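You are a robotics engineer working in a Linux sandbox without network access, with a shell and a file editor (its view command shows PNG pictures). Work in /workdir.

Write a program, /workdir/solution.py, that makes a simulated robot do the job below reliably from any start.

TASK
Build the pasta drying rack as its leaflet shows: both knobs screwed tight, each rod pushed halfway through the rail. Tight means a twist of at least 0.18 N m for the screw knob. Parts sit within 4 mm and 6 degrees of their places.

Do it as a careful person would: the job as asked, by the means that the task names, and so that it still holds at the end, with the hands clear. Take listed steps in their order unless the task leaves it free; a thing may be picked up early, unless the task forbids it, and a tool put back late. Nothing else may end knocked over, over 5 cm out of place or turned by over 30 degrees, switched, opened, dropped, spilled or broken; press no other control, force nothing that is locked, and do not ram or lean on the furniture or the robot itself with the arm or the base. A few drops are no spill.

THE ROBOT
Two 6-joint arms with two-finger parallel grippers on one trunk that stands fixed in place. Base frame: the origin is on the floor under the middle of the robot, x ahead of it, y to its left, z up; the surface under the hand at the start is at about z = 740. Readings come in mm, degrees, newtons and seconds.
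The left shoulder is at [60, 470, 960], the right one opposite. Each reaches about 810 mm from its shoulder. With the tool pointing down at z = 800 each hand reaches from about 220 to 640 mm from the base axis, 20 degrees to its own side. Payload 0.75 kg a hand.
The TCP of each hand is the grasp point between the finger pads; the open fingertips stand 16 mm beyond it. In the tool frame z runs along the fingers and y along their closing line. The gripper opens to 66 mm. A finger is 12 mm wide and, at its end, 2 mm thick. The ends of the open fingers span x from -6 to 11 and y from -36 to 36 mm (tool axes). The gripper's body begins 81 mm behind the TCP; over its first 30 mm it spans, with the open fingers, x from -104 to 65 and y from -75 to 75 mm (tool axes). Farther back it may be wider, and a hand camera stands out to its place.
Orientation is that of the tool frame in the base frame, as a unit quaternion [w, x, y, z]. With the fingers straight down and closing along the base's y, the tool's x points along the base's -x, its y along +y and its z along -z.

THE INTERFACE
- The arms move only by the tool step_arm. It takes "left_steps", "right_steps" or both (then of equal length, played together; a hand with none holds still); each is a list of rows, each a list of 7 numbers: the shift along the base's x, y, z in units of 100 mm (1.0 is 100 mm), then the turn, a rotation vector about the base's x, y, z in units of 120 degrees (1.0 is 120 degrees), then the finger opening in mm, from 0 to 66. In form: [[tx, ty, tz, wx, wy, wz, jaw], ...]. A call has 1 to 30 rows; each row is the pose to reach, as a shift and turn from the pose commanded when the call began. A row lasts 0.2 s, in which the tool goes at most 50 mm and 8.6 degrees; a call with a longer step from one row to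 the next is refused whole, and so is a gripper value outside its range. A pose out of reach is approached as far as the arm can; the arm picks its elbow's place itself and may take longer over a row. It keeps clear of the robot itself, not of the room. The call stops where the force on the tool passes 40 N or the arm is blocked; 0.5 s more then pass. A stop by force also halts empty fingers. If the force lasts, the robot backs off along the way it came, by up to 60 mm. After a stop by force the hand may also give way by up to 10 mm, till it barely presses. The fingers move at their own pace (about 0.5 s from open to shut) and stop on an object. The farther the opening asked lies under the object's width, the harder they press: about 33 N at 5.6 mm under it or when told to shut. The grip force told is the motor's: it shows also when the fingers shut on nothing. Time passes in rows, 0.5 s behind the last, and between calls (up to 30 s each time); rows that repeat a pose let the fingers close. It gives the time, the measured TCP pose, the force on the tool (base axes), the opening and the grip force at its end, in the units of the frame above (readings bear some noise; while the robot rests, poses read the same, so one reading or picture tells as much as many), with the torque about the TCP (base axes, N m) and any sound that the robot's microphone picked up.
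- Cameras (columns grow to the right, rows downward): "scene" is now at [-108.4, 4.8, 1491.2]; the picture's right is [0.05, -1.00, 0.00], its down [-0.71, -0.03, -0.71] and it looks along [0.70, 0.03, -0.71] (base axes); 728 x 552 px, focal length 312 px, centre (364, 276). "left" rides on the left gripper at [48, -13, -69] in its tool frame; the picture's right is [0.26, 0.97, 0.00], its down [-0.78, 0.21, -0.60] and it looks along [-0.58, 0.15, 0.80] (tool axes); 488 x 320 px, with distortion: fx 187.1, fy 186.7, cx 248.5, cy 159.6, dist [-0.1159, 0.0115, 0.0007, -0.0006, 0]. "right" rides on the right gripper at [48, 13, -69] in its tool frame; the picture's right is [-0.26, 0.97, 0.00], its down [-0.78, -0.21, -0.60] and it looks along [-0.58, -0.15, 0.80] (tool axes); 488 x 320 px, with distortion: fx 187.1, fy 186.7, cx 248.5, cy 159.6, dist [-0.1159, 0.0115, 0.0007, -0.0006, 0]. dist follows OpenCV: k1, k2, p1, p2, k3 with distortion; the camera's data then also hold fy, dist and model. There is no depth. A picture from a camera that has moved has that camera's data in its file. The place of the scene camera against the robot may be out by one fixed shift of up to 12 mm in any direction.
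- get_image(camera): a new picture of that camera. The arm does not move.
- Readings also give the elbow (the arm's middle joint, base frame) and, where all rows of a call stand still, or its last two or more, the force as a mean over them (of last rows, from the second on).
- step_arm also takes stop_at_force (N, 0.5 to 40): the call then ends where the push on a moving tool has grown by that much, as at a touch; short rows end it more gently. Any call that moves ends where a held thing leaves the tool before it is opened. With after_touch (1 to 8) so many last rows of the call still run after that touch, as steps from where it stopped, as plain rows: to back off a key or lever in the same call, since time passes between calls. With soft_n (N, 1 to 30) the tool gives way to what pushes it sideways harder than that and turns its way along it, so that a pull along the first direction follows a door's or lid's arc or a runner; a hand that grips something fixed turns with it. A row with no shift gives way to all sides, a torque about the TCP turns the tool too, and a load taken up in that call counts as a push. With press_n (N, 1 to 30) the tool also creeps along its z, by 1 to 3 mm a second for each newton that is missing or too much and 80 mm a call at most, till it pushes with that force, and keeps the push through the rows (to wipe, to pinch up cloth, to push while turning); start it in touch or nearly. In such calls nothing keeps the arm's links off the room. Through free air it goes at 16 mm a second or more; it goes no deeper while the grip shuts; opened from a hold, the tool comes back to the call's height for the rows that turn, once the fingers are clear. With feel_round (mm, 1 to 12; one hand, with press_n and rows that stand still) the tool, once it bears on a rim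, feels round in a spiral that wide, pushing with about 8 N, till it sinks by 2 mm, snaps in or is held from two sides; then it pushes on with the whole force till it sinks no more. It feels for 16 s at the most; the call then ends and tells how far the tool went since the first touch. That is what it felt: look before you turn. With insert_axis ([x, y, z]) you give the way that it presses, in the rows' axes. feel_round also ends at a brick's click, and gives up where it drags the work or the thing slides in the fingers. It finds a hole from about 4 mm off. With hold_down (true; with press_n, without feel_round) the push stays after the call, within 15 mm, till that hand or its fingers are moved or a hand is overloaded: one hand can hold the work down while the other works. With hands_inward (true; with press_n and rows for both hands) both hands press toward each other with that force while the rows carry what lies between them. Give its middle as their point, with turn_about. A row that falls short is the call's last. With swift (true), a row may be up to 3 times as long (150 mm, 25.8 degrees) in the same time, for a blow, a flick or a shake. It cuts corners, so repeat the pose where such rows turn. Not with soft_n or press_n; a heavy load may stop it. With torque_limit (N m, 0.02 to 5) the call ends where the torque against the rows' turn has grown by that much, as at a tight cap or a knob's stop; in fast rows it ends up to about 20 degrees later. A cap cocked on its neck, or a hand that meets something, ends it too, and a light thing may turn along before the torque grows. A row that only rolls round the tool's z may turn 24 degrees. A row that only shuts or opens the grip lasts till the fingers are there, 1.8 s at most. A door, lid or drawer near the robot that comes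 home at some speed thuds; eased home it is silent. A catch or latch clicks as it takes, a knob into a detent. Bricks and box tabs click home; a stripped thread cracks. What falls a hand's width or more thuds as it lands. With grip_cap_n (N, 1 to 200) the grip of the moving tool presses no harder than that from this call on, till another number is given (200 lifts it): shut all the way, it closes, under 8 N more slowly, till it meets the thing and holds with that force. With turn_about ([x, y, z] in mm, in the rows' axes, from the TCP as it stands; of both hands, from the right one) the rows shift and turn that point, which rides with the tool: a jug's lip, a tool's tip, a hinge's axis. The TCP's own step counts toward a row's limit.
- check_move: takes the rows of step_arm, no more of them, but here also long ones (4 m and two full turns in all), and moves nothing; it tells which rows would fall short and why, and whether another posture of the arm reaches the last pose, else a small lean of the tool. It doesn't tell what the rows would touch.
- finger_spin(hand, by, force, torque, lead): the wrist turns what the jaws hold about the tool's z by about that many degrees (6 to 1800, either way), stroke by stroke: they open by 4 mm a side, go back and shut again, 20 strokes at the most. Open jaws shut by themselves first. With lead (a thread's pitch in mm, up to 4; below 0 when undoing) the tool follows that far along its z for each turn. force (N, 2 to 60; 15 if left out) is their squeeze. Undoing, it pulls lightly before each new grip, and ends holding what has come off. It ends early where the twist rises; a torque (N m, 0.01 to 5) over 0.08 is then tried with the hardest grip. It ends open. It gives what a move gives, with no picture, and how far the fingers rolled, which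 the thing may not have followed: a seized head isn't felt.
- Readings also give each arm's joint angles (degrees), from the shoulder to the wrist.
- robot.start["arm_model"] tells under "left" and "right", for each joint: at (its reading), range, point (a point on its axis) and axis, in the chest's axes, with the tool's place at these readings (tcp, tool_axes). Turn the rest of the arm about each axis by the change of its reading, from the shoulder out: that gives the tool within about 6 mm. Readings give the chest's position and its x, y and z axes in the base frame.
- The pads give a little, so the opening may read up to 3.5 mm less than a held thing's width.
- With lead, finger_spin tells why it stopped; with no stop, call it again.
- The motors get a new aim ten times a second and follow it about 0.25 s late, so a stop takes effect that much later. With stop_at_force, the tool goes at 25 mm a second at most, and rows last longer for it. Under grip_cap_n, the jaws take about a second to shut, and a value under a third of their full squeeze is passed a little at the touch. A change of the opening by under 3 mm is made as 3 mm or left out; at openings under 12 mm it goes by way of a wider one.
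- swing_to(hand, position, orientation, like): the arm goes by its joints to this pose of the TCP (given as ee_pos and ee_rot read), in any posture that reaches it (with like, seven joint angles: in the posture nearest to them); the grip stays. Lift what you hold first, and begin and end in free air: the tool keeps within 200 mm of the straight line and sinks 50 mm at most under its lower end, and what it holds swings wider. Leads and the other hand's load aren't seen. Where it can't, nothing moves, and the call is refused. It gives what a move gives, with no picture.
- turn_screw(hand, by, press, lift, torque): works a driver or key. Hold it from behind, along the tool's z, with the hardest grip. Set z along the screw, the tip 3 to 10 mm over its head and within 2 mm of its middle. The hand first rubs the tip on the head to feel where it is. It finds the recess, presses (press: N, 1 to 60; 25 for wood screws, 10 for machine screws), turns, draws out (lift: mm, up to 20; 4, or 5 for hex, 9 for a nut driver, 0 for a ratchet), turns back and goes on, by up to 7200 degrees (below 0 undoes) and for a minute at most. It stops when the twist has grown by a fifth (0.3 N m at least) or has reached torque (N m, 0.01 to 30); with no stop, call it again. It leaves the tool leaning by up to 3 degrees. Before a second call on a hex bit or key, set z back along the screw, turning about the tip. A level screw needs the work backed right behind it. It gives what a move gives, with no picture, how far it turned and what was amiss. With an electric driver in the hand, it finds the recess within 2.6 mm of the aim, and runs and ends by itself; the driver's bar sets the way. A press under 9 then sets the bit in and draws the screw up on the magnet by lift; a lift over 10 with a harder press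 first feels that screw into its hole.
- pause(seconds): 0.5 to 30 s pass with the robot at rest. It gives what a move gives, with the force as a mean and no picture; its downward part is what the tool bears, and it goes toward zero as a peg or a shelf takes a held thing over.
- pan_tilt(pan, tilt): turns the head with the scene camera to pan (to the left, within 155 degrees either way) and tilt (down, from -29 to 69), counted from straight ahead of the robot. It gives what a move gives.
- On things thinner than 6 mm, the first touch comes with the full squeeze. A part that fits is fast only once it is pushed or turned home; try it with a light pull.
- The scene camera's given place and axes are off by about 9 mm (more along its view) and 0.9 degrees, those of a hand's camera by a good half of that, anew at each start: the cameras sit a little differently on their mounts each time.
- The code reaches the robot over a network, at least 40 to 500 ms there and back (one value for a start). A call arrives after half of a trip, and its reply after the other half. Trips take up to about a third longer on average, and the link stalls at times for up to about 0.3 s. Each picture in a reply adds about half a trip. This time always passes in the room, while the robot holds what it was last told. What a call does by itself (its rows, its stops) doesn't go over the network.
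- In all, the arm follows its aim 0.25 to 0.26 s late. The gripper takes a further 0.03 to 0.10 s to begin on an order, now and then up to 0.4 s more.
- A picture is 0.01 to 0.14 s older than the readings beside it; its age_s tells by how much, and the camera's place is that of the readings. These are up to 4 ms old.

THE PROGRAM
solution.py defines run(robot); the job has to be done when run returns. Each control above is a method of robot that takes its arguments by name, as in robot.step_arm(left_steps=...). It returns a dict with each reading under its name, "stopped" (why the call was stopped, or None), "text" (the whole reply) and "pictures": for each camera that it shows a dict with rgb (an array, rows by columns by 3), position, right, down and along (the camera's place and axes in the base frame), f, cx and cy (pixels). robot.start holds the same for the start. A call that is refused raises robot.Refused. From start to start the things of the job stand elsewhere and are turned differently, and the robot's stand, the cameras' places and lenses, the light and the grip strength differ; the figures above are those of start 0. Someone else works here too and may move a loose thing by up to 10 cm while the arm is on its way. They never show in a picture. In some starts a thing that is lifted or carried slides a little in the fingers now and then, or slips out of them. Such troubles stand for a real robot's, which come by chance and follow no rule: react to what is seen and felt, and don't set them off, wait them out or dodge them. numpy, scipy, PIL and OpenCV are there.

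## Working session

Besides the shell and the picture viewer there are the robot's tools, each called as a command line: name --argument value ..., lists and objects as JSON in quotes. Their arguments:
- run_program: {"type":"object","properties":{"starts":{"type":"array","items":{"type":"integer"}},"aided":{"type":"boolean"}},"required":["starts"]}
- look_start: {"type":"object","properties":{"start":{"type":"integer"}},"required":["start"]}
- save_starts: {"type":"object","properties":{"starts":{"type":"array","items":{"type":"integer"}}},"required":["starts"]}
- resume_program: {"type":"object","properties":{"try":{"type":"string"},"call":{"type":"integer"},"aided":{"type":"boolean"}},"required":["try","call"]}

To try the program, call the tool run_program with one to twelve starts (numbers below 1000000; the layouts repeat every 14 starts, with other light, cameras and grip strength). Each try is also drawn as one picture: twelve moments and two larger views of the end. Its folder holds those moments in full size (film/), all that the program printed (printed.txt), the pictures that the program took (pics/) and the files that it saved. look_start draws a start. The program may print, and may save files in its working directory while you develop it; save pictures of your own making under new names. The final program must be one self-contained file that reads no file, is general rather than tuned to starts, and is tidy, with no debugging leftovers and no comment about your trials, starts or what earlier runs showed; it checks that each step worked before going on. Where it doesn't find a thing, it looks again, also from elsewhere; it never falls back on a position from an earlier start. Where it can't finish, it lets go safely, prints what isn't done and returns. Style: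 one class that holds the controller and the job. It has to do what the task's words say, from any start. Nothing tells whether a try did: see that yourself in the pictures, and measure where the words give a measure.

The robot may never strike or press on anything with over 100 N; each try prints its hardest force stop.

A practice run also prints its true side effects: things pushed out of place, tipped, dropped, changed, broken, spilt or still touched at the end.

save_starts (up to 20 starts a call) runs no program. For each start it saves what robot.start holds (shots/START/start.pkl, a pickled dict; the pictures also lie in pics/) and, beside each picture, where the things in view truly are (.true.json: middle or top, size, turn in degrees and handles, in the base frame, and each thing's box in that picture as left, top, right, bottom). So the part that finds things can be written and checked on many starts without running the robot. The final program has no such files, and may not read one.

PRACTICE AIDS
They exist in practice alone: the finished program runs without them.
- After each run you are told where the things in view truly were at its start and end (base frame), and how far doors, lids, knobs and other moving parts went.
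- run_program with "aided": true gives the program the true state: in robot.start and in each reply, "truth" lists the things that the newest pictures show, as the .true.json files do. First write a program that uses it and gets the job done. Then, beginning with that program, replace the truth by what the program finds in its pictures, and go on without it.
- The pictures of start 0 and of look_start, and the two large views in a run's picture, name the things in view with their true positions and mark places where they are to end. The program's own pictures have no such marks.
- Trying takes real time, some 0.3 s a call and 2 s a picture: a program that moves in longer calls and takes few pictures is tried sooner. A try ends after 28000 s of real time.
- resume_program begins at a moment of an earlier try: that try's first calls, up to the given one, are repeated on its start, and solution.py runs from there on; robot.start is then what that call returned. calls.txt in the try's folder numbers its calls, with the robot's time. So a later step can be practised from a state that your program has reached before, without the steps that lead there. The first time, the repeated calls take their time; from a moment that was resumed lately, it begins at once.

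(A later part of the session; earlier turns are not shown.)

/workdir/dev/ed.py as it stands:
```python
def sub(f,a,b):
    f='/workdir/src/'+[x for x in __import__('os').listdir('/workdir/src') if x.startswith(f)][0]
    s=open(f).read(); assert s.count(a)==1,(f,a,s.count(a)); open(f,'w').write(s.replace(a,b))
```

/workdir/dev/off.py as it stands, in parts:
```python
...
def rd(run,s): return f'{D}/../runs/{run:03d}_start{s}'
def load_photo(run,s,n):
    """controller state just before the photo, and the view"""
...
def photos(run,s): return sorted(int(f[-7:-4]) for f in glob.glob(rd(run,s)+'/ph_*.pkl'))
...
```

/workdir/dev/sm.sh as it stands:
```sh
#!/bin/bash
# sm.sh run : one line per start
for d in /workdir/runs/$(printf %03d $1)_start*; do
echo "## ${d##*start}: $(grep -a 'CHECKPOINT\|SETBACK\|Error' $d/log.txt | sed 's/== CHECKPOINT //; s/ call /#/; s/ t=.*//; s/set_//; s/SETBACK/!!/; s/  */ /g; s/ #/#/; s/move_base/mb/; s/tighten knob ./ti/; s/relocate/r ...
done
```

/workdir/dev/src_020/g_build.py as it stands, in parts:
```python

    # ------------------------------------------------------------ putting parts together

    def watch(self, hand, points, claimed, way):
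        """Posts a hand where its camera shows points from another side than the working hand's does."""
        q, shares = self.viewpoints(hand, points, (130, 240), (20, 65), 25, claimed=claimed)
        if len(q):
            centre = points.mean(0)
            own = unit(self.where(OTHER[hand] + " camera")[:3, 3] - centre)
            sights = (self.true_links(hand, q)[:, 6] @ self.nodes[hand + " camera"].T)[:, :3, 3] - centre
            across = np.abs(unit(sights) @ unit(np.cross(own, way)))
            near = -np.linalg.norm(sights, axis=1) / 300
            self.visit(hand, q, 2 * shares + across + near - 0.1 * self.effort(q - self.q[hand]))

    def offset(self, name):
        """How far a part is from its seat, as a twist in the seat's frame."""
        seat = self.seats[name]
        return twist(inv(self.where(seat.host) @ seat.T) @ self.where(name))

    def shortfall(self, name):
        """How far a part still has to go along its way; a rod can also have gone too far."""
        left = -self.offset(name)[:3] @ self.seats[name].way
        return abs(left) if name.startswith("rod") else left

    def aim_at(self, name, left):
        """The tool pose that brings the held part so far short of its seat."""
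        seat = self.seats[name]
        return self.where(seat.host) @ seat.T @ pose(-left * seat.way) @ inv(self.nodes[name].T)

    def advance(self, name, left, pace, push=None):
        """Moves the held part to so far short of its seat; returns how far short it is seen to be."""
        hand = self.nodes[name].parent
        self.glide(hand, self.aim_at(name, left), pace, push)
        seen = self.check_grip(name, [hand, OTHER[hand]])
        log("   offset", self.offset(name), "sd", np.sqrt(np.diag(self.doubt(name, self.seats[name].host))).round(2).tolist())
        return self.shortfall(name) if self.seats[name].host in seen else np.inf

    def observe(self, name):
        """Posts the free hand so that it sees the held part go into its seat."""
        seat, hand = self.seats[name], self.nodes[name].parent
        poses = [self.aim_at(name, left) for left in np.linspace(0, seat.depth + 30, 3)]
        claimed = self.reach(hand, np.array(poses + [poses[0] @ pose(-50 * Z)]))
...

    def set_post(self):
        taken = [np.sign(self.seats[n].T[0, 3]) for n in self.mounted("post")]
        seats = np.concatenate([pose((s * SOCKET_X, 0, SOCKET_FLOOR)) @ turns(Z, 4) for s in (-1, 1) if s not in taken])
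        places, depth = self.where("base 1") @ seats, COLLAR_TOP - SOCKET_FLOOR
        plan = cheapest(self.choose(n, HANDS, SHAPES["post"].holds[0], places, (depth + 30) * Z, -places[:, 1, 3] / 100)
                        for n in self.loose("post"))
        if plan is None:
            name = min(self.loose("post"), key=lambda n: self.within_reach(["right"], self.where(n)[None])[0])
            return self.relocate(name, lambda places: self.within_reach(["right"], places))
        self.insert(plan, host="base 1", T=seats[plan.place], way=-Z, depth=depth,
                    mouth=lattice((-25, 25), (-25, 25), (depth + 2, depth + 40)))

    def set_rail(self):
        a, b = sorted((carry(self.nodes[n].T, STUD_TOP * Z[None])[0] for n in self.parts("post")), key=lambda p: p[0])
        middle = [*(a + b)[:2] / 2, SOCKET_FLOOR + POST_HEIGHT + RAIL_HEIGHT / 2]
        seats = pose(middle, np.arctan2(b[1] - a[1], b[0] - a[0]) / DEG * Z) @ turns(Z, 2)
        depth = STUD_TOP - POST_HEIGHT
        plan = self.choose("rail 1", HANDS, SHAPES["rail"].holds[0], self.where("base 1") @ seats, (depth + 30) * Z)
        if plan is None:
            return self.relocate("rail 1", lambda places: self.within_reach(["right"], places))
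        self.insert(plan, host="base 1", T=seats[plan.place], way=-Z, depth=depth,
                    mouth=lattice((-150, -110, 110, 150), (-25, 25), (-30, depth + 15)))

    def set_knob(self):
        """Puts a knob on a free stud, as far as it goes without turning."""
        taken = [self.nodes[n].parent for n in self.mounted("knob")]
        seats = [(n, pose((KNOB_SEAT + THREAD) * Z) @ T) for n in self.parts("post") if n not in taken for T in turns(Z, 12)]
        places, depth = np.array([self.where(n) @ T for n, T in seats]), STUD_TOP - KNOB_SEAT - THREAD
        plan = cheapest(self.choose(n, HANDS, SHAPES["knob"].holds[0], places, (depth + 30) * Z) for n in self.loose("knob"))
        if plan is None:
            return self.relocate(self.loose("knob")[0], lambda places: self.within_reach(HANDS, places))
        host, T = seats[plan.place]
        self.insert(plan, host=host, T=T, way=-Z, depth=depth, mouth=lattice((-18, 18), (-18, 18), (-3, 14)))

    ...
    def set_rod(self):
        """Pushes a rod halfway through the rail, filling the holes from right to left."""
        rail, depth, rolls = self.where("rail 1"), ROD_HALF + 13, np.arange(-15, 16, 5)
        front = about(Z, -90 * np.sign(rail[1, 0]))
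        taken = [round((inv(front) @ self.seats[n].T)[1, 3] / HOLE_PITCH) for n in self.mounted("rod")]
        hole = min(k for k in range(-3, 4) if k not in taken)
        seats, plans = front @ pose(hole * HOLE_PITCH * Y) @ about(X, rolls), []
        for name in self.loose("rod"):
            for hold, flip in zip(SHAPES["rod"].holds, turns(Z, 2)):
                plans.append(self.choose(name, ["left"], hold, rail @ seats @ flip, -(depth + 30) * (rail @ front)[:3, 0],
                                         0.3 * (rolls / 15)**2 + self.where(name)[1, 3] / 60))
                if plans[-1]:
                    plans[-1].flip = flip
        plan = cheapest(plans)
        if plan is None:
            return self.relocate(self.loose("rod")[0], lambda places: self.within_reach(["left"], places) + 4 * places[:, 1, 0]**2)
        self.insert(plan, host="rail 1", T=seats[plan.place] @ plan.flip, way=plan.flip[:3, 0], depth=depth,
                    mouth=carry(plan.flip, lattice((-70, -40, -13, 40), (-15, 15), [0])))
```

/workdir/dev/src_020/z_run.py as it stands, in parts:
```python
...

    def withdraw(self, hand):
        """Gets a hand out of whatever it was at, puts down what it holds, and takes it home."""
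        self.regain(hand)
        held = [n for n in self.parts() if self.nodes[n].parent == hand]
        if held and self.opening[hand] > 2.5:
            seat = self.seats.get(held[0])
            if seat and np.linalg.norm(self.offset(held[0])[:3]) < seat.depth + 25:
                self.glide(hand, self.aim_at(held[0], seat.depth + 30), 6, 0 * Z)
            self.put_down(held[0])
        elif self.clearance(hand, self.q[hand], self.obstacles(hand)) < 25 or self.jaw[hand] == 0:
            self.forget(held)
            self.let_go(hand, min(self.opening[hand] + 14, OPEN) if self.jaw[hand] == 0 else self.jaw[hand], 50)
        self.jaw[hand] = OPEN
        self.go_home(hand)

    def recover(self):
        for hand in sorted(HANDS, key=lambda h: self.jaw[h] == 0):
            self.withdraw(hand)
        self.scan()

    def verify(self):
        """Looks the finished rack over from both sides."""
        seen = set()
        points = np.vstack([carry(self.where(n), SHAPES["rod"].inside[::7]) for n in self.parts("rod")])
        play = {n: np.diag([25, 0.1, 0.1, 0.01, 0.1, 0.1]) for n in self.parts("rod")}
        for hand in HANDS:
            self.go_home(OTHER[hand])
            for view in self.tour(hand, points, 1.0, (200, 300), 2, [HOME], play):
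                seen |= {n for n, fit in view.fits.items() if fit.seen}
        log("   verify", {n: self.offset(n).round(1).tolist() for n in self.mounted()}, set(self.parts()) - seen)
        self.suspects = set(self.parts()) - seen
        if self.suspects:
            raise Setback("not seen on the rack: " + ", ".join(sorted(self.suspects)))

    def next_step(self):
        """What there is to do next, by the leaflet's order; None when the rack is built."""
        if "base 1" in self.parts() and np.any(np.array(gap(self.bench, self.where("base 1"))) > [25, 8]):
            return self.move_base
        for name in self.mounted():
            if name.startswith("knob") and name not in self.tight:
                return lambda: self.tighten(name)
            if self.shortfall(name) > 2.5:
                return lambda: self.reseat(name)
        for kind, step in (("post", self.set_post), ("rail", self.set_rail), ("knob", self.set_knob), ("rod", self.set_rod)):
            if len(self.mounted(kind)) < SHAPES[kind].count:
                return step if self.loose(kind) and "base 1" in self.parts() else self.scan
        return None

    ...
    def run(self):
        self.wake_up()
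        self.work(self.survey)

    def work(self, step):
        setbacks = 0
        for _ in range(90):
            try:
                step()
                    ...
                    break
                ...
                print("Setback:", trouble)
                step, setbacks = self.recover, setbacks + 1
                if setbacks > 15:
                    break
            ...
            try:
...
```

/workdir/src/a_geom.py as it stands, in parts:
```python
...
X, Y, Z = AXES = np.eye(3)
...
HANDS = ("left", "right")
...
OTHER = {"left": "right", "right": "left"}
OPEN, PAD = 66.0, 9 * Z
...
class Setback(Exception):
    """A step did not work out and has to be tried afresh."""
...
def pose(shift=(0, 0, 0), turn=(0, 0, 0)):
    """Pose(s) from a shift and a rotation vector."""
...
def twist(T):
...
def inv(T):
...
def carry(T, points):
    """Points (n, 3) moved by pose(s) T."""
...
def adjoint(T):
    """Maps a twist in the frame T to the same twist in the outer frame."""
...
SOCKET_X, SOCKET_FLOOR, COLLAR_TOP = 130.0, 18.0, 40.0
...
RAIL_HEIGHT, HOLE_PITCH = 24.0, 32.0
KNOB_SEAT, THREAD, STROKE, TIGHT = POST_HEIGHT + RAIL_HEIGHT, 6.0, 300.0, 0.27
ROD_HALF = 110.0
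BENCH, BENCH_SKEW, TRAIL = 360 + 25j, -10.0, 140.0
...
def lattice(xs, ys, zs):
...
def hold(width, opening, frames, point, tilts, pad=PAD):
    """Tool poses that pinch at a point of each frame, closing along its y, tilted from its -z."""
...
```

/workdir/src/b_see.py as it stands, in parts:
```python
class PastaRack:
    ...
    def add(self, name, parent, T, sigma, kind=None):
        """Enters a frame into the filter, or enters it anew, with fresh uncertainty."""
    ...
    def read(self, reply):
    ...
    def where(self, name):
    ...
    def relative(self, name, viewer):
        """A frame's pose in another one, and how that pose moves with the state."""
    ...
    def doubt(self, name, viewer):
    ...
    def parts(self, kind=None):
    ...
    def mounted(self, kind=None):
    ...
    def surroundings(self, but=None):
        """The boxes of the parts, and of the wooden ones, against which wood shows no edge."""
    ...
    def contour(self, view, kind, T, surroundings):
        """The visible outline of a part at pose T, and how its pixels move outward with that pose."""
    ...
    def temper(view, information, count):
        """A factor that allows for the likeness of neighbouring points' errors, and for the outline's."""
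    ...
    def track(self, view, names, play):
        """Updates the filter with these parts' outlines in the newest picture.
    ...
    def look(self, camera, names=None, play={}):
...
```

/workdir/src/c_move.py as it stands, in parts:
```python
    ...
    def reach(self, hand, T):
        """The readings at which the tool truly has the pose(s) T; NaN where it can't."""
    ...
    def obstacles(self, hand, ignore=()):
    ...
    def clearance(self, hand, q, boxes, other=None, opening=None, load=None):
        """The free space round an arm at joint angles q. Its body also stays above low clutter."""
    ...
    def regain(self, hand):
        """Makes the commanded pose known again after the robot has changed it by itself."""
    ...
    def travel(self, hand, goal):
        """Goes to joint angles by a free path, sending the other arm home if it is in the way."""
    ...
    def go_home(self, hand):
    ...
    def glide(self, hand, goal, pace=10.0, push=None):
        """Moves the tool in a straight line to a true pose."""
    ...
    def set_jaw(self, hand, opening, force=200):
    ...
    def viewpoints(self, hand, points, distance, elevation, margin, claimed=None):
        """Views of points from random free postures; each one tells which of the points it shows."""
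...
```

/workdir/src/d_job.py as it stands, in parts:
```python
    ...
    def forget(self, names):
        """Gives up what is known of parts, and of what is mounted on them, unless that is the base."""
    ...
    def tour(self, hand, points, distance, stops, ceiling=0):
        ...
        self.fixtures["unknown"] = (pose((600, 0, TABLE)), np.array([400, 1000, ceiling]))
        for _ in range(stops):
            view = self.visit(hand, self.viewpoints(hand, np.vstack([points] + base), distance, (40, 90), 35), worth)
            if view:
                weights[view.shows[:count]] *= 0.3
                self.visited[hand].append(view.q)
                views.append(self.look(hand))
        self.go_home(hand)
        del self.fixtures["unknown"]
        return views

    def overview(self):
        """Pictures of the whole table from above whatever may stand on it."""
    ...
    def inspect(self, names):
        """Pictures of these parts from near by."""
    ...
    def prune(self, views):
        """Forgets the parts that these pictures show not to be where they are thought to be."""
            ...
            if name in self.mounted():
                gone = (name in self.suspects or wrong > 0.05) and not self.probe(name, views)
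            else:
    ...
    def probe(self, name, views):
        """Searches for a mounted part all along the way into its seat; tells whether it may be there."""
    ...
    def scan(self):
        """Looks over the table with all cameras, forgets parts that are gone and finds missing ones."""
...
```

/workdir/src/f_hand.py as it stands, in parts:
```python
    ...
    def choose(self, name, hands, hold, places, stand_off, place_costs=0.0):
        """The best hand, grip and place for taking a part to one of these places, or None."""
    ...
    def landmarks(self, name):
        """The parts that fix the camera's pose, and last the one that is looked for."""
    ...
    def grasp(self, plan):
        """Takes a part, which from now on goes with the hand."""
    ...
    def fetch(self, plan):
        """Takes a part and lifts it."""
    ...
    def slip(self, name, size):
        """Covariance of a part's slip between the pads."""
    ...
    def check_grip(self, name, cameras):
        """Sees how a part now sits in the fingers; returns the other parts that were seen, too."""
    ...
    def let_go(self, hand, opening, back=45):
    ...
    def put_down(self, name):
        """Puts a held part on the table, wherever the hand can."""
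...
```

```bash
cd /workdir/dev; cat > p.py <<'EOF'
from ed import sub
sub('d','''        for _ in range(stops):
            view = self.visit(hand, self.viewpoints(hand, np.vstack([points] + base), distance, (40, 90), 35), worth)
            if view:
                weights[view.shows[:count]] *= 0.3
                self.visited[hand].append(view.q)
                views.append(self.look(hand))
        self.go_home(hand)
        del self.fixtures["unknown"]
''','''        try:
            for _ in range(stops):
                view = self.visit(hand, self.viewpoints(hand, np.vstack([points] + base), distance, (40, 90), 35), worth)
                if view:
                    weights[view.shows[:count]] *= 0.3
                    self.visited[hand].append(view.q)
                    views.append(self.look(hand))
            self.go_home(hand)
        finally:
            del self.fixtures["unknown"]
''')
sub('d','''                gone = (name in self.suspects or wrong > 0.05) and not self.probe(name, views)''',
'''                gone = self.parts("base") and (name in self.suspects or wrong > 0.05) and not self.probe(name, views)''')
f='/workdir/src/g_build.py'; s=open(f).read()
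i=s.index('    def set_post(self):')
s='''
    # ------------------------------------------------------------ putting parts together

    def offset(self, name):
        """How far a part is from its seat, as a twist in the seat's frame."""
        seat = self.seats[name]
        return twist(inv(self.where(seat.host) @ seat.T) @ self.where(name))

    def left(self, name):
        """How far a part still has to go along its way."""
        return -self.offset(name)[:3] @ self.seats[name].way

    def shortfall(self, name):
        """How far a part is from home; a rod can also have gone too far."""
        return abs(self.left(name)) if name.startswith("rod") else self.left(name)

    def scatter(self, name, covariance=None):
        """How uncertain a part's tips are against its seat: across its way, and along it."""
        seat = self.seats[name]
        if covariance is None:
            covariance = self.doubt(name, seat.host)
        tips = np.array([(A @ covariance @ A.T)[:3, :3] for tip in seat.tips for A in [adjoint(pose(-tip))]])
        along = tips @ seat.way @ seat.way
        return np.sqrt([(np.trace(tips, axis1=1, axis2=2) - along).max(), along.max()])

    def observe(self, name):
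        """Posts the free hand where its camera tells most about how a held part meets its seat."""
        seat, hand, T = self.seats[name], self.nodes[name].parent, self.where(name)
        poses = [self.aim_at(name, left) for left in np.linspace(0, seat.depth + 30, 3)]
        claimed = self.reach(hand, np.array(poses + [poses[0] @ pose(-50 * Z)]))
        known = inv(self.doubt(name, seat.host))
        shown = {n: (self.nodes[n].kind, self.where(n), self.surroundings(n)) for n in [name] + seat.guides}

        def information(view, n):
            weight, J = self.contour(view, *shown[n])[3:]
            pull = J.T @ weight / 0.4**2
            A = (J.T * weight) @ J / 0.4**2 - np.outer(pull, pull) / (weight.sum() / 0.4**2 + 16)
            to_part = adjoint(inv(shown[n][1]) @ T)
            return to_part.T @ self.temper(view, A, len(J)) @ A @ to_part * (len(J) > 20) + 1e-4 * np.eye(6)

        def worth(view):
            noise = inv(information(view, name)) + inv(sum(information(view, n) for n in seat.guides))
            across, along = self.scatter(name, inv(known + inv(noise)))
            return -np.hypot(across, along) - 0.015 * view.effort

        mouth = carry(self.where(seat.host) @ seat.T @ pose(-seat.depth * seat.way), seat.tips)
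        points = np.vstack([mouth, carry(T, seat.tips)])
        self.visit(OTHER[hand], self.viewpoints(OTHER[hand], points, (120, 260), (10, 70), 25, claimed[~np.isnan(claimed[:, 0])]), worth)

    def aim_at(self, name, left):
        """The tool pose that brings the held part so far short of its seat.

        Once the part has entered, the seat guides it, and only a slip along its way counts.
        """
        seat, grip = self.seats[name], self.nodes[name].T
        if seat.entered is not None:
            grip = seat.entered @ pose((inv(seat.entered) @ grip)[:3, 3] @ seat.way * seat.way)
        return self.where(seat.host) @ seat.T @ pose(-left * seat.way) @ inv(grip)

    def measure(self, name, limits=np.inf):
        """How far a held part is seen to be short of its seat, looking from new sides till it is so certain."""
        hand = self.nodes[name].parent
        seen = self.check_grip(name, [hand, OTHER[hand]])
        for _ in range(2):
            if not seen.intersection(self.seats[name].guides) or (self.scatter(name) > limits).any():
                self.observe(name)
                seen |= self.check_grip(name, [OTHER[hand]])
        log("   offset", self.offset(name), "sd", self.scatter(name).round(2).tolist())
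        return self.left(name)

    def advance(self, name, left, pace, push=None, limits=np.inf):
        """Moves the held part to so far short of its seat; returns how far short it is seen to be."""
        self.glide(self.nodes[name].parent, self.aim_at(name, left), pace, push)
        return self.measure(name, limits)

    def back_out(self, name):
        """Draws a held part straight back till it is clear of its seat."""
        seat, hand = self.seats[name], self.nodes[name].parent
        way = self.where(seat.host)[:3, :3] @ seat.T[:3, :3] @ seat.way
        self.glide(hand, pose((self.left(name) - seat.depth - 25) * way) @ self.where(hand), 6, 0 * Z)
        seat.entered = None

    def insert(self, plan, **seat):
        """Fetches a part and slides it into a seat.

        The seat is a pose T on a host. The part gets there along a way (in its own frame), by a
        depth, with its tips ahead; the guides are the parts that show where it has to go in.
        """
        name, hand, depth = plan.name, plan.hand, seat["depth"]
        seat = self.seats[name] = SimpleNamespace(hold=plan.hold, entered=None, **seat)
        self.fetch(plan)
        self.travel(hand, self.reach(hand, self.aim_at(name, depth + 30)))
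        self.check_grip(name, [hand])
        for attempt in range(9):
            if attempt % 2 == 0:
                self.observe(name)
            self.advance(name, depth + 16, 10, limits=(0.8, 1.5))
            self.advance(name, depth + 5, 6)
            grip = self.nodes[name].T
            if self.advance(name, depth - 7, 3, 0 * Z) < depth - 3:
                seat.entered = grip
                if self.slide(name) if name.startswith("rod") else self.push_home(name):
                    return self.release(name)
            self.back_out(name)
        raise Setback(f"the {name} does not go in")

    def push_home(self, name):
        """Pushes the held part the rest of its way; tells whether it got there."""
        return any(self.advance(name, -beyond, 5, 0 * Z) < 1.5 for beyond in (4, 8, 12))

    def slide(self, name):
        """Slides a rod along in a light grip, which slips before the rod can jam and tip the rack.

        Tells whether the rod is far enough in to stay.
        """
        node, seat = self.nodes[name], self.seats[name]
        self.set_jaw(node.parent, 0, LIGHT_GRIP)
        for _ in range(10):
            left = self.left(name)
            if abs(left) < 1.2 or np.linalg.norm((inv(seat.entered) @ node.T)[:3, 3]) > 14:
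                break
            step = np.clip(left + 0.5 * np.sign(left), -35, 35)
            self.P[node.slot, node.slot] += np.diag(np.square([0.5 + 0.06 * abs(step), 0, 0, 0, 0, 0]))
            self.advance(name, left - step, 6, 0 * Z, (np.inf, 1 if abs(left) < 35 else 3))
        if self.left(name) < seat.depth - 25:
            return True
        self.set_jaw(node.parent, 0)
        return False

    def release(self, name):
        """Lets go of a part that is in its seat, and sees how it stays there."""
        seat, node = self.seats[name], self.nodes[name]
        hand, seat.entered = node.parent, None
        self.glide(hand, self.where(hand), 5, 0 * Z)
        self.add(name, seat.host, self.relative(name, seat.host)[0], np.r_[1 + np.abs(seat.way), 1, 1, 1], node.kind)
        self.let_go(hand, seat.hold.opening, 50)
        if not any([self.look(camera, self.landmarks(name)).fits[name].seen for camera in (hand, OTHER[hand])]):
            self.suspects.add(name)
            raise Setback(f"the {name} did not stay in its place")
        log("   final", self.offset(name), self.scatter(name))

    def reseat(self, name):
        """Takes a part that sits short of its seat, or beyond it, and slides it there."""
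        seat = self.seats[name]
        plan = self.choose(name, HANDS, seat.hold, (self.where(seat.host) @ seat.T)[None], 0 * Z)
        if plan is None:
            raise Setback(f"the {name} is out of place and out of reach")
        self.grasp(plan)
        seat.entered = inv(self.where(plan.hand)) @ self.where(seat.host) @ seat.T @ pose(-self.left(name) * seat.way)
        self.observe(name)
        if not (self.slide(name) if name.startswith("rod") else self.push_home(name)):
            self.back_out(name)
            raise Setback(f"the {name} does not go home")
        self.release(name)

'''+s[i:]
open(f,'w').write(s)
sub('g','''way=-Z, depth=depth,
                    mouth=lattice((-25, 25), (-25, 25), (depth + 2, depth + 40)))''','''way=-Z, depth=depth,
                    tips=lattice((-13, 13), (-13, 13), [0]), guides=["base 1"])''')
sub('g','''                    mouth=lattice((-150, -110, 110, 150), (-25, 25), (-30, depth + 15)))''','''                    tips=lattice((-SOCKET_X, SOCKET_X), [0], [-RAIL_HEIGHT / 2]), guides=self.parts("post"))''')
sub('g','''mouth=lattice((-18, 18), (-18, 18), (-3, 14)))''','''tips=np.zeros((1, 3)), guides=[host, "rail 1"])''')
sub('g','''                    mouth=carry(plan.flip, lattice((-70, -40, -13, 40), (-15, 15), [0])))''','''                    tips=carry(plan.flip, ROD_HALF * X[None]), guides=["rail 1"])''')
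sub('a','ROD_HALF = 110.0','ROD_HALF, LIGHT_GRIP = 110.0, 5.0')
f='/workdir/src/z_run.py'; s=open(f).read()
i=s.index('    def withdraw'); j=s.index('    def next_step')
s=s[:i]+'''    def withdraw(self, hand):
        """Gets a hand out of whatever it was at, puts down what it holds, and takes it home."""
        self.regain(hand)
        held = [n for n in self.parts() if self.nodes[n].parent == hand]
        seat = self.seats.get(held[0]) if held else None
        if seat and seat.entered is not None and self.left(held[0]) < max(seat.depth - 25, 8):
            self.suspects.update(held)
            self.release(held[0])
        elif held and self.opening[hand] > 2.5:
            self.set_jaw(hand, 0)
            if seat and np.linalg.norm(self.offset(held[0])[:3]) < seat.depth + 20:
                self.back_out(held[0])
            self.put_down(held[0])
        elif self.clearance(hand, self.q[hand], self.obstacles(hand)) < 25 or self.jaw[hand] == 0:
            self.forget(held)
            self.let_go(hand, min(self.opening[hand] + 14, OPEN) if self.jaw[hand] == 0 else self.jaw[hand], 50)
        self.jaw[hand] = OPEN
        self.go_home(hand)

    def recover(self):
        for hand in sorted(HANDS, key=lambda h: self.jaw[h] == 0):
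            self.withdraw(hand)
        self.scan()

    def verify(self):
        """Looks the finished rack over from both sides."""
        for name in self.mounted("rod"):
            slot = self.nodes[name].slot
            self.P[slot.start, slot.start] += 9
        views = self.inspect(self.parts())
        self.suspects = {n for n in self.mounted() if not any(view.fits[n].seen for view in views) or self.scatter(n)[1] > 1.5}
        log("   verify", {n: np.r_[self.offset(n), self.scatter(n)].round(1).tolist() for n in self.mounted()}, self.suspects)
        self.prune(views)

'''+s[j:]
open(f,'w').write(s)
sub('z','self.work(self.survey)','self.work(self.scan)')
sub('z','''                step()
''','''                mounted = len(self.mounted())
                step()
                self.unrest *= len(self.mounted()) <= mounted
''')
sub('z','''                step, setbacks = self.recover, setbacks + 1
''','''                step, setbacks, self.unrest = self.recover, setbacks + 1, self.unrest + 0.7
''')
EOF
python3 p.py; cat > t47.py <<'EOF'
from off import *
import sys,re
def log(*a): pass
import off; off.log=log
# observer choice at the moments of run 020
for st,lo,hi in ((17,93,530),(15,432,700)):
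    L=open(rd(20,st)+'/log.txt').read().split('\n'); done=set()
    for n in photos(20,st):
        if not lo<n<hi: continue
        c,v=load_photo(20,st,n); held=[m for m in c.parts() if c.nodes[m].parent in HANDS]
        if not held or held[0] in done or held[0] not in c.seats: continue
        name=held[0]; seat=c.seats[name]
        if abs(c.left(name)-seat.depth-30)>8 or np.linalg.norm(c.offset(name)[:3])>seat.depth+40: continue
        done.add(name); k=name[:3]; seat.entered=None
        seat.tips={'rod':ROD_HALF*seat.way[None],'pos':lattice((-13,13),(-13,13),[0]),'rai':lattice((-130,130),[0],[-12]),'kno':np.zeros((1,3))}[k]
        seat.guides={'rod':['rail 1'],'pos':['base 1'],'rai':c.parts('post'),'kno':[seat.host,'rail 1']}[k]
        c.track(v,c.landmarks(name),{name:c.slip(name,2.5)})
        def visit(hand,views,worth):
            w=np.array([worth(x)+.015*x.effort for x in views]); b=views[np.argmax(w-.015*np.array([x.effort for x in views]))]
            tip=carry(c.where(name),seat.tips).mean(0)
            print(st,n,name,'now',c.scatter(name),len(views),'best',-np.sort(w)[::-1][[0,3,10,len(w)//2]],'eye',(b.T[:3,3]-tip).round(),end=' ')
        c.visit=visit; t=time.time(); c.observe(name); print(f'{time.time()-t:.1f}s')
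EOF
python3 t47.py
```

```text
17 106 post 1 now [1.92 0.72] 50 best [0.98 1.   1.06 1.2 ] eye [ 61.  46. 177.] 0.4s
17 158 post 2 now [1.76 0.69] 17 best [0.89 0.91 0.95 0.94] eye [ 56. 145. 144.] 0.1s
17 190 rail 1 now [2.85 0.96] 70 best [0.97 0.99 1.05 1.27] eye [-77. 175. 129.] 0.4s
17 243 knob 1 now [0.87 0.87] 73 best [0.63 0.67 0.7  0.83] eye [-155.   57.    4.] 0.5s
17 352 knob 2 now [0.84 0.83] 33 best [0.66 0.7  0.74 0.77] eye [-214.  -30.    3.] 0.2s
17 451 rod 1 now [3.15 3.05] 27 best [1.04 1.27 2.56 2.62] eye [ -74. -227.   20.] 0.2s
17 504 rod 2 now [3.55 1.62] 35 best [0.88 1.13 1.65 1.87] eye [-163. -104.  103.] 0.2s
15 445 rod 7 now [3.8 3. ] 45 best [2.23 2.5  2.66 3.35] eye [-101. -187.  134.] 0.3s
15 494 rod 5 now [3.2  0.98] 48 best [1.22 1.37 1.52 2.  ] eye [-138. -176.  114.] 0.2s
15 553 rod 3 now [4.55 0.84] 31 best [1.34 1.52 2.1  2.38] eye [-161. -157.   49.] 0.2s
15 590 rod 4 now [3.15 0.81] 30 best [1.08 1.21 1.33 1.42] eye [-167. -148.   83.] 0.3s
15 648 rod 6 now [4.57 0.77] 23 best [1.28 1.51 1.92 2.07] eye [-177. -157.   54.] 0.2s
15 696 rod 2 now [3.07 0.45] 19 best [0.91 0.94 1.5  1.41] eye [ -36. -182.   92.] 0.1s
```

```bash
cd /workdir/dev; cat > p.py <<'EOF'
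from ed import sub
sub('c','n, mount = 1500, self','n, mount = 8000, self')
sub('c','q = q[~np.isnan(q[:, 0])][:400]','q = q[~np.isnan(q[:, 0])][:1000]')
EOF
python3 p.py; sed -i "s/print(st,n,name,'now',c.scatter(name),len(views)/S=c.scatter; R=[]; c.scatter=lambda *a:(R.append(S(*a)),R[-1])[1]; worth(b); c.scatter=S; print(st,n,name,'now',c.scatter(name),R[0],len(views)/" t47.py; python3 t47.py
```

```text
17 106 post 1 now [1.92 0.72] [0.74 0.56] 148 best [0.93 0.98 0.99 1.15] eye [ -1. 147. 144.] 1.0s
17 158 post 2 now [1.76 0.69] [0.73 0.47] 43 best [0.86 0.88 0.91 0.94] eye [ 64. 144.  88.] 0.4s
17 190 rail 1 now [2.85 0.96] [0.66 0.55] 150 best [0.86 0.9  0.98 1.27] eye [151. 140.  78.] 0.9s
17 243 knob 1 now [0.87 0.87] [0.55 0.32] 150 best [0.63 0.65 0.69 0.83] eye [102. 107.  39.] 1.1s
17 352 knob 2 now [0.84 0.83] [0.54 0.33] 150 best [0.63 0.65 0.68 0.77] eye [-129.  -63.   49.] 1.1s
17 451 rod 1 now [3.15 3.05] [0.75 0.78] 86 best [1.09 1.2  1.5  2.85] eye [-136. -185.   58.] 0.5s
17 504 rod 2 now [3.55 1.62] [0.85 0.63] 89 best [1.05 1.13 1.28 1.77] eye [-117. -165.  114.] 0.7s
15 445 rod 7 now [3.8 3. ] [2.11 0.64] 104 best [2.21 2.41 2.56 3.38] eye [ -50. -162.  -24.] 0.5s
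15 494 rod 5 now [3.2  0.98] [0.9  0.69] 114 best [1.14 1.2  1.3  1.69] eye [-139. -127.   72.] 0.8s
15 553 rod 3 now [4.55 0.84] [0.97 0.63] 90 best [1.15 1.29 1.42 1.97] eye [-141. -128.  129.] 0.5s
15 590 rod 4 now [3.15 0.81] [0.89 0.47] 57 best [0.98 1.05 1.27 1.6 ] eye [-104. -170.   71.] 0.7s
15 648 rod 6 now [4.57 0.77] [1.03 0.71] 38 best [1.25 1.48 1.74 2.55] eye [-213. -137.   25.] 0.3s
15 696 rod 2 now [3.07 0.45] [0.71 0.41] 57 best [0.81 0.85 0.89 1.46] eye [  98. -164.   86.] 0.6s
```

```bash
cd /workdir; python3 dev/build.py
```

```text
(no output)
```

run_program --starts '[17,19,23,27]' --aided true

```text
start 17: the program ran to its end; ended at 1076 s after 739 calls; force stops 0; side effects: none; picture: runs/022_start17/film.png
truly, at the start (base frame, mm): slate base middle [562.0, 112.0, 760.0], turned -3.0 degrees; square post middle [575.0, -182.0, 832.0], turned -95.0 degrees; square post middle [673.0, -115.0, 832.0], turned -114.0 degrees; drilled rail middle [666.0, -366.0, 752.0], turned -29.0 degrees; drying rod middle [520.0, 418.0, 758.0], turned -54.0 degrees; drying rod middle [538.0, 394.0, 758.0], turned -54.0 degrees; drying rod middle [556.0, 370.0, 758.0], turned -54.0 degrees; drying rod middle [574.0, 346.0, 758.0], turned -54.0 degrees; drying rod middle [591.0, 322.0, 758.0], turned -54.0 degrees; drying rod middle [609.0, 298.0, 758.0], turned -54.0 degrees; drying rod middle [627.0, 274.0, 758.0], turned -54.0 degrees; screw knob middle [440.0, -116.0, 754.0], turned -142.0 degrees; screw knob middle [386.0, -11.0, 754.0], turned 37.0 degrees; rod rest middle [573.0, 347.0, 749.0], turned -54.0 degrees
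truly, at the end (base frame, mm): slate base middle [352.0, 26.0, 760.0], turned 75.0 degrees; square post middle [386.0, 151.0, 850.0], turned -107.0 degrees; square post middle [318.0, -99.0, 851.0], turned 164.0 degrees; drilled rail middle [352.0, 26.0, 920.0], turned 75.0 degrees; drying rod middle [377.0, 119.0, 919.0], turned 75.0 degrees; drying rod middle [369.0, 87.0, 919.0], turned 75.0 degrees; drying rod middle [362.0, 56.0, 919.0], turned 75.0 degrees; drying rod middle [351.0, 26.0, 919.0], turned -105.0 degrees; drying rod middle [343.0, -5.0, 919.0], turned -105.0 degrees; drying rod middle [336.0, -36.0, 919.0], turned -105.0 degrees; drying rod middle [325.0, -66.0, 919.0], turned -105.0 degrees; screw knob middle [386.0, 151.0, 946.0], turned 134.0 degrees; screw knob middle [318.0, -99.0, 946.0], turned -76.0 degrees; icing nozzle middle [495.0, -460.0, 760.0], turned -90.0 degrees
The rack is built.
real 1826 cpu 91

start 19: the program ran to its end; ended at 1106 s after 771 calls; force stops 0; side effects: none; picture: runs/022_start19/film.png
truly, at the start (base frame, mm): slate base middle [554.0, -66.0, 760.0], turned -16.0 degrees; square post middle [641.0, -197.0, 832.0], turned -88.0 degrees; square post middle [711.0, -238.0, 832.0], turned -82.0 degrees; drilled rail middle [585.0, -329.0, 752.0], turned -174.0 degrees; drying rod middle [469.0, 290.0, 758.0], turned -72.0 degrees; drying rod middle [478.0, 261.0, 758.0], turned -72.0 degrees; drying rod middle [488.0, 233.0, 758.0], turned -72.0 degrees; drying rod middle [497.0, 204.0, 758.0], turned -72.0 degrees; drying rod middle [507.0, 176.0, 758.0], turned -72.0 degrees; drying rod middle [516.0, 147.0, 758.0], turned -72.0 degrees; drying rod middle [526.0, 119.0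, 758.0], turned -72.0 degrees; screw knob middle [484.0, -210.0, 754.0], turned -160.0 degrees; screw knob middle [588.0, -233.0, 754.0], turned -52.0 degrees; rod rest middle [497.0, 206.0, 749.0], turned -72.0 degrees; icing nozzle middle [495.0, -460.0, 760.0], turned -90.0 degrees; icing nozzle middle [507.0, -515.0, 760.0], turned -90.0 degrees
truly, at the end (base frame, mm): slate base middle [331.0, -4.0, 760.0], turned -88.0 degrees; square post middle [326.0, 126.0, 850.0], turned 1.0 degrees; square post middle [336.0, -134.0, 850.0], turned -89.0 degrees; drilled rail middle [331.0, -4.0, 920.0], turned -88.0 degrees; drying rod middle [328.0, 92.0, 920.0], turned -88.0 degrees; drying rod middle [327.0, 59.0, 919.0], turned 92.0 degrees; drying rod middle [330.0, 28.0, 919.0], turned -88.0 degrees; drying rod middle [331.0, -5.0, 919.0], turned -88.0 degrees; drying rod middle [333.0, -37.0, 919.0], turned -88.0 degrees; drying rod middle [333.0, -69.0, 919.0], turned -88.0 degrees; drying rod middle [336.0, -100.0, 919.0], turned -88.0 degrees; screw knob middle [336.0, -134.0, 946.0], turned -135.0 degrees; screw knob middle [326.0, 126.0, 946.0], turned -110.0 degrees; icing nozzle middle [495.0, -460.0, 760.0], turned -90.0 degrees
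The rack is built.
real 1824 cpu 92

start 23: the program ran to its end; ended at 1560 s after 884 calls; force stops 0; side effects: none; picture: runs/022_start23/film.png
truly, at the start (base frame, mm): slate base middle [449.0, 97.0, 760.0], turned 97.0 degrees; square post middle [642.0, -37.0, 832.0], turned -100.0 degrees; square post middle [701.0, -69.0, 832.0], turned -90.0 degrees; drilled rail middle [521.0, -214.0, 752.0], turned -1.0 degrees; drying rod middle [509.0, 488.0, 758.0], turned -92.0 degrees; drying rod middle [508.0, 458.0, 758.0], turned -92.0 degrees; drying rod middle [507.0, 428.0, 758.0], turned -92.0 degrees; drying rod middle [505.0, 398.0, 758.0], turned -92.0 degrees; drying rod middle [504.0, 368.0, 758.0], turned -92.0 degrees; drying rod middle [503.0, 338.0, 758.0], turned -92.0 degrees; drying rod middle [502.0, 308.0, 758.0], turned -92.0 degrees; screw knob middle [518.0, -335.0, 754.0], turned 143.0 degrees; screw knob middle [617.0, -114.0, 754.0], turned 43.0 degrees; rod rest middle [505.0, 399.0, 749.0], turned -92.0 degrees; icing nozzle middle [445.0, -360.0, 760.0], turned -90.0 degrees; icing nozzle middle [457.0, -415.0, 760.0], turned -90.0 degrees
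truly, at the end (base frame, mm): slate base middle [350.0, 32.0, 760.0], turned 83.0 degrees; square post middle [366.0, 161.0, 850.0], turned -7.0 degrees; square post middle [276.0, -5.0, 769.0], turned -153.0 degrees; drilled rail middle [483.0, 230.0, 752.0], turned 0.0 degrees; drying rod middle [509.0, 488.0, 758.0], turned -92.0 degrees; drying rod middle [508.0, 458.0, 758.0], turned -92.0 degrees; drying rod middle [507.0, 428.0, 758.0], turned -92.0 degrees; drying rod middle [505.0, 398.0, 758.0], turned -92.0 degrees; drying rod middle [504.0, 368.0, 758.0], turned -92.0 degrees; drying rod middle [503.0, 338.0, 758.0], turned -92.0 degrees; drying rod middle [499.0, 307.0, 758.0], turned -91.0 degrees; screw knob middle [439.0, -219.0, 754.0], turned -176.0 degrees; screw knob middle [617.0, -114.0, 754.0], turned 43.0 degrees; icing nozzle middle [457.0, -415.0, 760.0], turned -90.0 degrees; icing nozzle middle [445.0, -470.0, 760.0], turned -90.0 degrees; icing nozzle middle [445.0, -360.0, 760.0], turned -90.0 degrees
Setback: the base 1 is not where it was
Setback: the knob 2 has shifted in the fingers
Setback: the rail 1 does not go home
Setback: the post 2 is out of reach
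Setback: the post 2 is not where it was
Setback: the post 2 is out of reach
Setback: the post 2 is out of reach
Setback: the post 2 is out of reach
Setback: the post 2 is out of reach
Setback: the post 2 is out of reach
Setback: the post 2 is out of reach
Setback: the post 2 is out of reach
Setback: the post 2 is out of reach
Setback: the post 2 is out of reach
Setback: the post 2 is out of reach
Setback: the post 2 is out of reach
Not done: 7 rod(s) not mounted, 1 rail(s) not mounted, 1 post(s) not mounted, 2 knob(s) not mounted
real 2254 cpu 246

start 27: the program ran to its end; ended at 11393 s after 3768 calls; force stops 4, the hardest at 46 N; side effects: none; picture: runs/022_start27/film.png
truly, at the start (base frame, mm): slate base middle [598.0, 16.0, 760.0], turned -90.0 degrees; square post middle [510.0, -247.0, 832.0], turned -53.0 degrees; square post middle [744.0, -167.0, 832.0], turned -119.0 degrees; drilled rail middle [718.0, -315.0, 752.0], turned -2.0 degrees; drying rod middle [525.0, 429.0, 758.0], turned -92.0 degrees; drying rod middle [524.0, 399.0, 758.0], turned -92.0 degrees; drying rod middle [523.0, 369.0, 758.0], turned -92.0 degrees; drying rod middle [522.0, 339.0, 758.0], turned -92.0 degrees; drying rod middle [521.0, 309.0, 758.0], turned -92.0 degrees; drying rod middle [520.0, 279.0, 758.0], turned -92.0 degrees; drying rod middle [520.0, 249.0, 758.0], turned -92.0 degrees; screw knob middle [426.0, 47.0, 754.0], turned 58.0 degrees; screw knob middle [313.0, -178.0, 754.0], turned -102.0 degrees; rod rest middle [522.0, 341.0, 749.0], turned -92.0 degrees
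truly, at the end (base frame, mm): slate base middle [295.0, -174.0, 760.0], turned -97.0 degrees; square post middle [478.0, -395.0, 753.0], turned 129.0 degrees; square post middle [744.0, -167.0, 832.0], turned -119.0 degrees; drilled rail middle [723.0, -315.0, 752.0], turned -2.0 degrees; drying rod middle [445.0, 395.0, 758.0], turned -91.0 degrees; drying rod middle [445.0, 364.0, 758.0], turned -91.0 degrees; drying rod middle [446.0, 335.0, 758.0], turned -90.0 degrees; drying rod middle [446.0, 304.0, 758.0], turned -90.0 degrees; drying rod middle [447.0, 275.0, 758.0], turned -89.0 degrees; drying rod middle [444.0, 243.0, 758.0], turned -90.0 degrees; drying rod middle [495.0, 72.0, 746.0], turned -88.0 degrees; screw knob middle [426.0, 46.0, 754.0], turned 59.0 degrees; screw knob middle [552.0, -384.0, 754.0], turned 72.0 degrees; icing nozzle middle [490.0, -467.0, 760.0], turned -87.0 degrees
Setback: the base 1 is not where it was
Setback: the base 1 is not where it was
Setback: the base 1 is not where it was
Setback: the base 1 is not where it was
Setback: the base 1 is not where it was
Setback: the base 1 is not where it was
Setback: the base 1 is not where it was
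Setback: the base 1 is not where it was
Setback: the base 1 is not where it was
Setback: the base 1 is not where it was
Setback: the base 1 is not where it was
Setback: the base 1 is not where it was
Setback: the base 1 is not where it was
Setback: the base 1 is not where it was
Setback: the left arm found no free way home
Setback: the base 1 is not where it was
Not done: 7 rod(s) not mounted, 1 rail(s) not mounted, 2 post(s) not mounted, 2 knob(s) not mounted
real 19759 cpu 7772
```

```bash
cd /workdir; dev/sm.sh 22 | cut -c1-1000
```

```text
## 17: scan#5 mb#37 reloc knob 1#37 mb#57 mb#71 mb#84 mb#99 post#99 post#141 rail#172 knob#205 ti#236 knob#291 ti#326 rod#383 rod#430 rod#490 rod#534 rod#577 rod#618 rod#674 verify#721 end#739  t=1075.7
## 19: scan#5 mb#41 mb#55 mb#70 mb#87 mb#100 mb#114 post#114 post#168 rail#209 knob#243 ti#278 knob#333 ti#369 rod#438 rod#485 rod#528 rod#575 rod#617 rod#659 rod#707 verify#753 end#771  t=1106.4
## 23: scan#5 mb#39 !! the base 1 is not where it was recover#43 scan#49 mb#69 mb#83 post#83 reloc post 1#83 post#101 post#133 reloc post 2#133 post#152 rail#185 knob#223 !! the knob 2 has shifted in the fingers recover#311 scan#326 reseat rail 1#366 !! the rail 1 does not go home recover#385 scan#398 post#425 post#458 reloc post 2#458 !! the post 2 is out of reach recover#458 scan#465 scan#537 post#563 reloc post 2#563 !! the post 2 is not where it was recover#567 scan#573 post#668 reloc post 2#668 !! the post 2 is out of reach recover#668 scan#671 post#690 reloc post 2#690 !! the post 2 is out of reach recover#690 scan#693 post#713 reloc post 2#713 !! the post 2 is out of reach recover#713 scan#716 post#735 reloc post 2#735 !! the post 2 is out of reach recover#735 scan#738 post#756 reloc post 2#756 !! the post 2 is out of reach recover#756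 scan#759 post#777 reloc post 2#777 !! the post 2 is out of reach recover#777 scan#779 post#799 reloc post 2#799 !! the post 2 is out of reach rec
## 27: scan#5 scan#93 mb#167 mb#180 !! the base 1 is not where it was recover#182 scan#187 scan#276 scan#356 scan#437 scan#517 scan#586 mb#654 mb#669 !! the base 1 is not where it was recover#671 scan#675 mb#753 !! the base 1 is not where it was recover#755 scan#758 scan#849 scan#934 scan#1014 mb#1082 mb#1099 mb#1114 mb#1128 !! the base 1 is not where it was recover#1132 scan#1138 scan#1213 scan#1290 scan#1378 mb#1472 !! the base 1 is not where it was recover#1474 scan#1477 scan#1568 scan#1651 mb#1733 !! the base 1 is not where it was recover#1735 scan#1738 mb#1823 mb#1837 !! the base 1 is not where it was recover#1839 scan#1843 scan#1924 mb#2018 !! the base 1 is not where it was recover#2020 scan#2023 mb#2098 !! the base 1 is not where it was recover#2100 scan#2106 mb#2185 reloc knob 1#2185 mb#2206 mb#2219 mb#2232 mb#2246 !! the base 1 is not where it was recover#2249 scan#2252 scan#2334 scan#2422 scan#2497 scan#2578 scan#2657 mb#2750 !! the base 1 is not where it was recover#2752 sca
```

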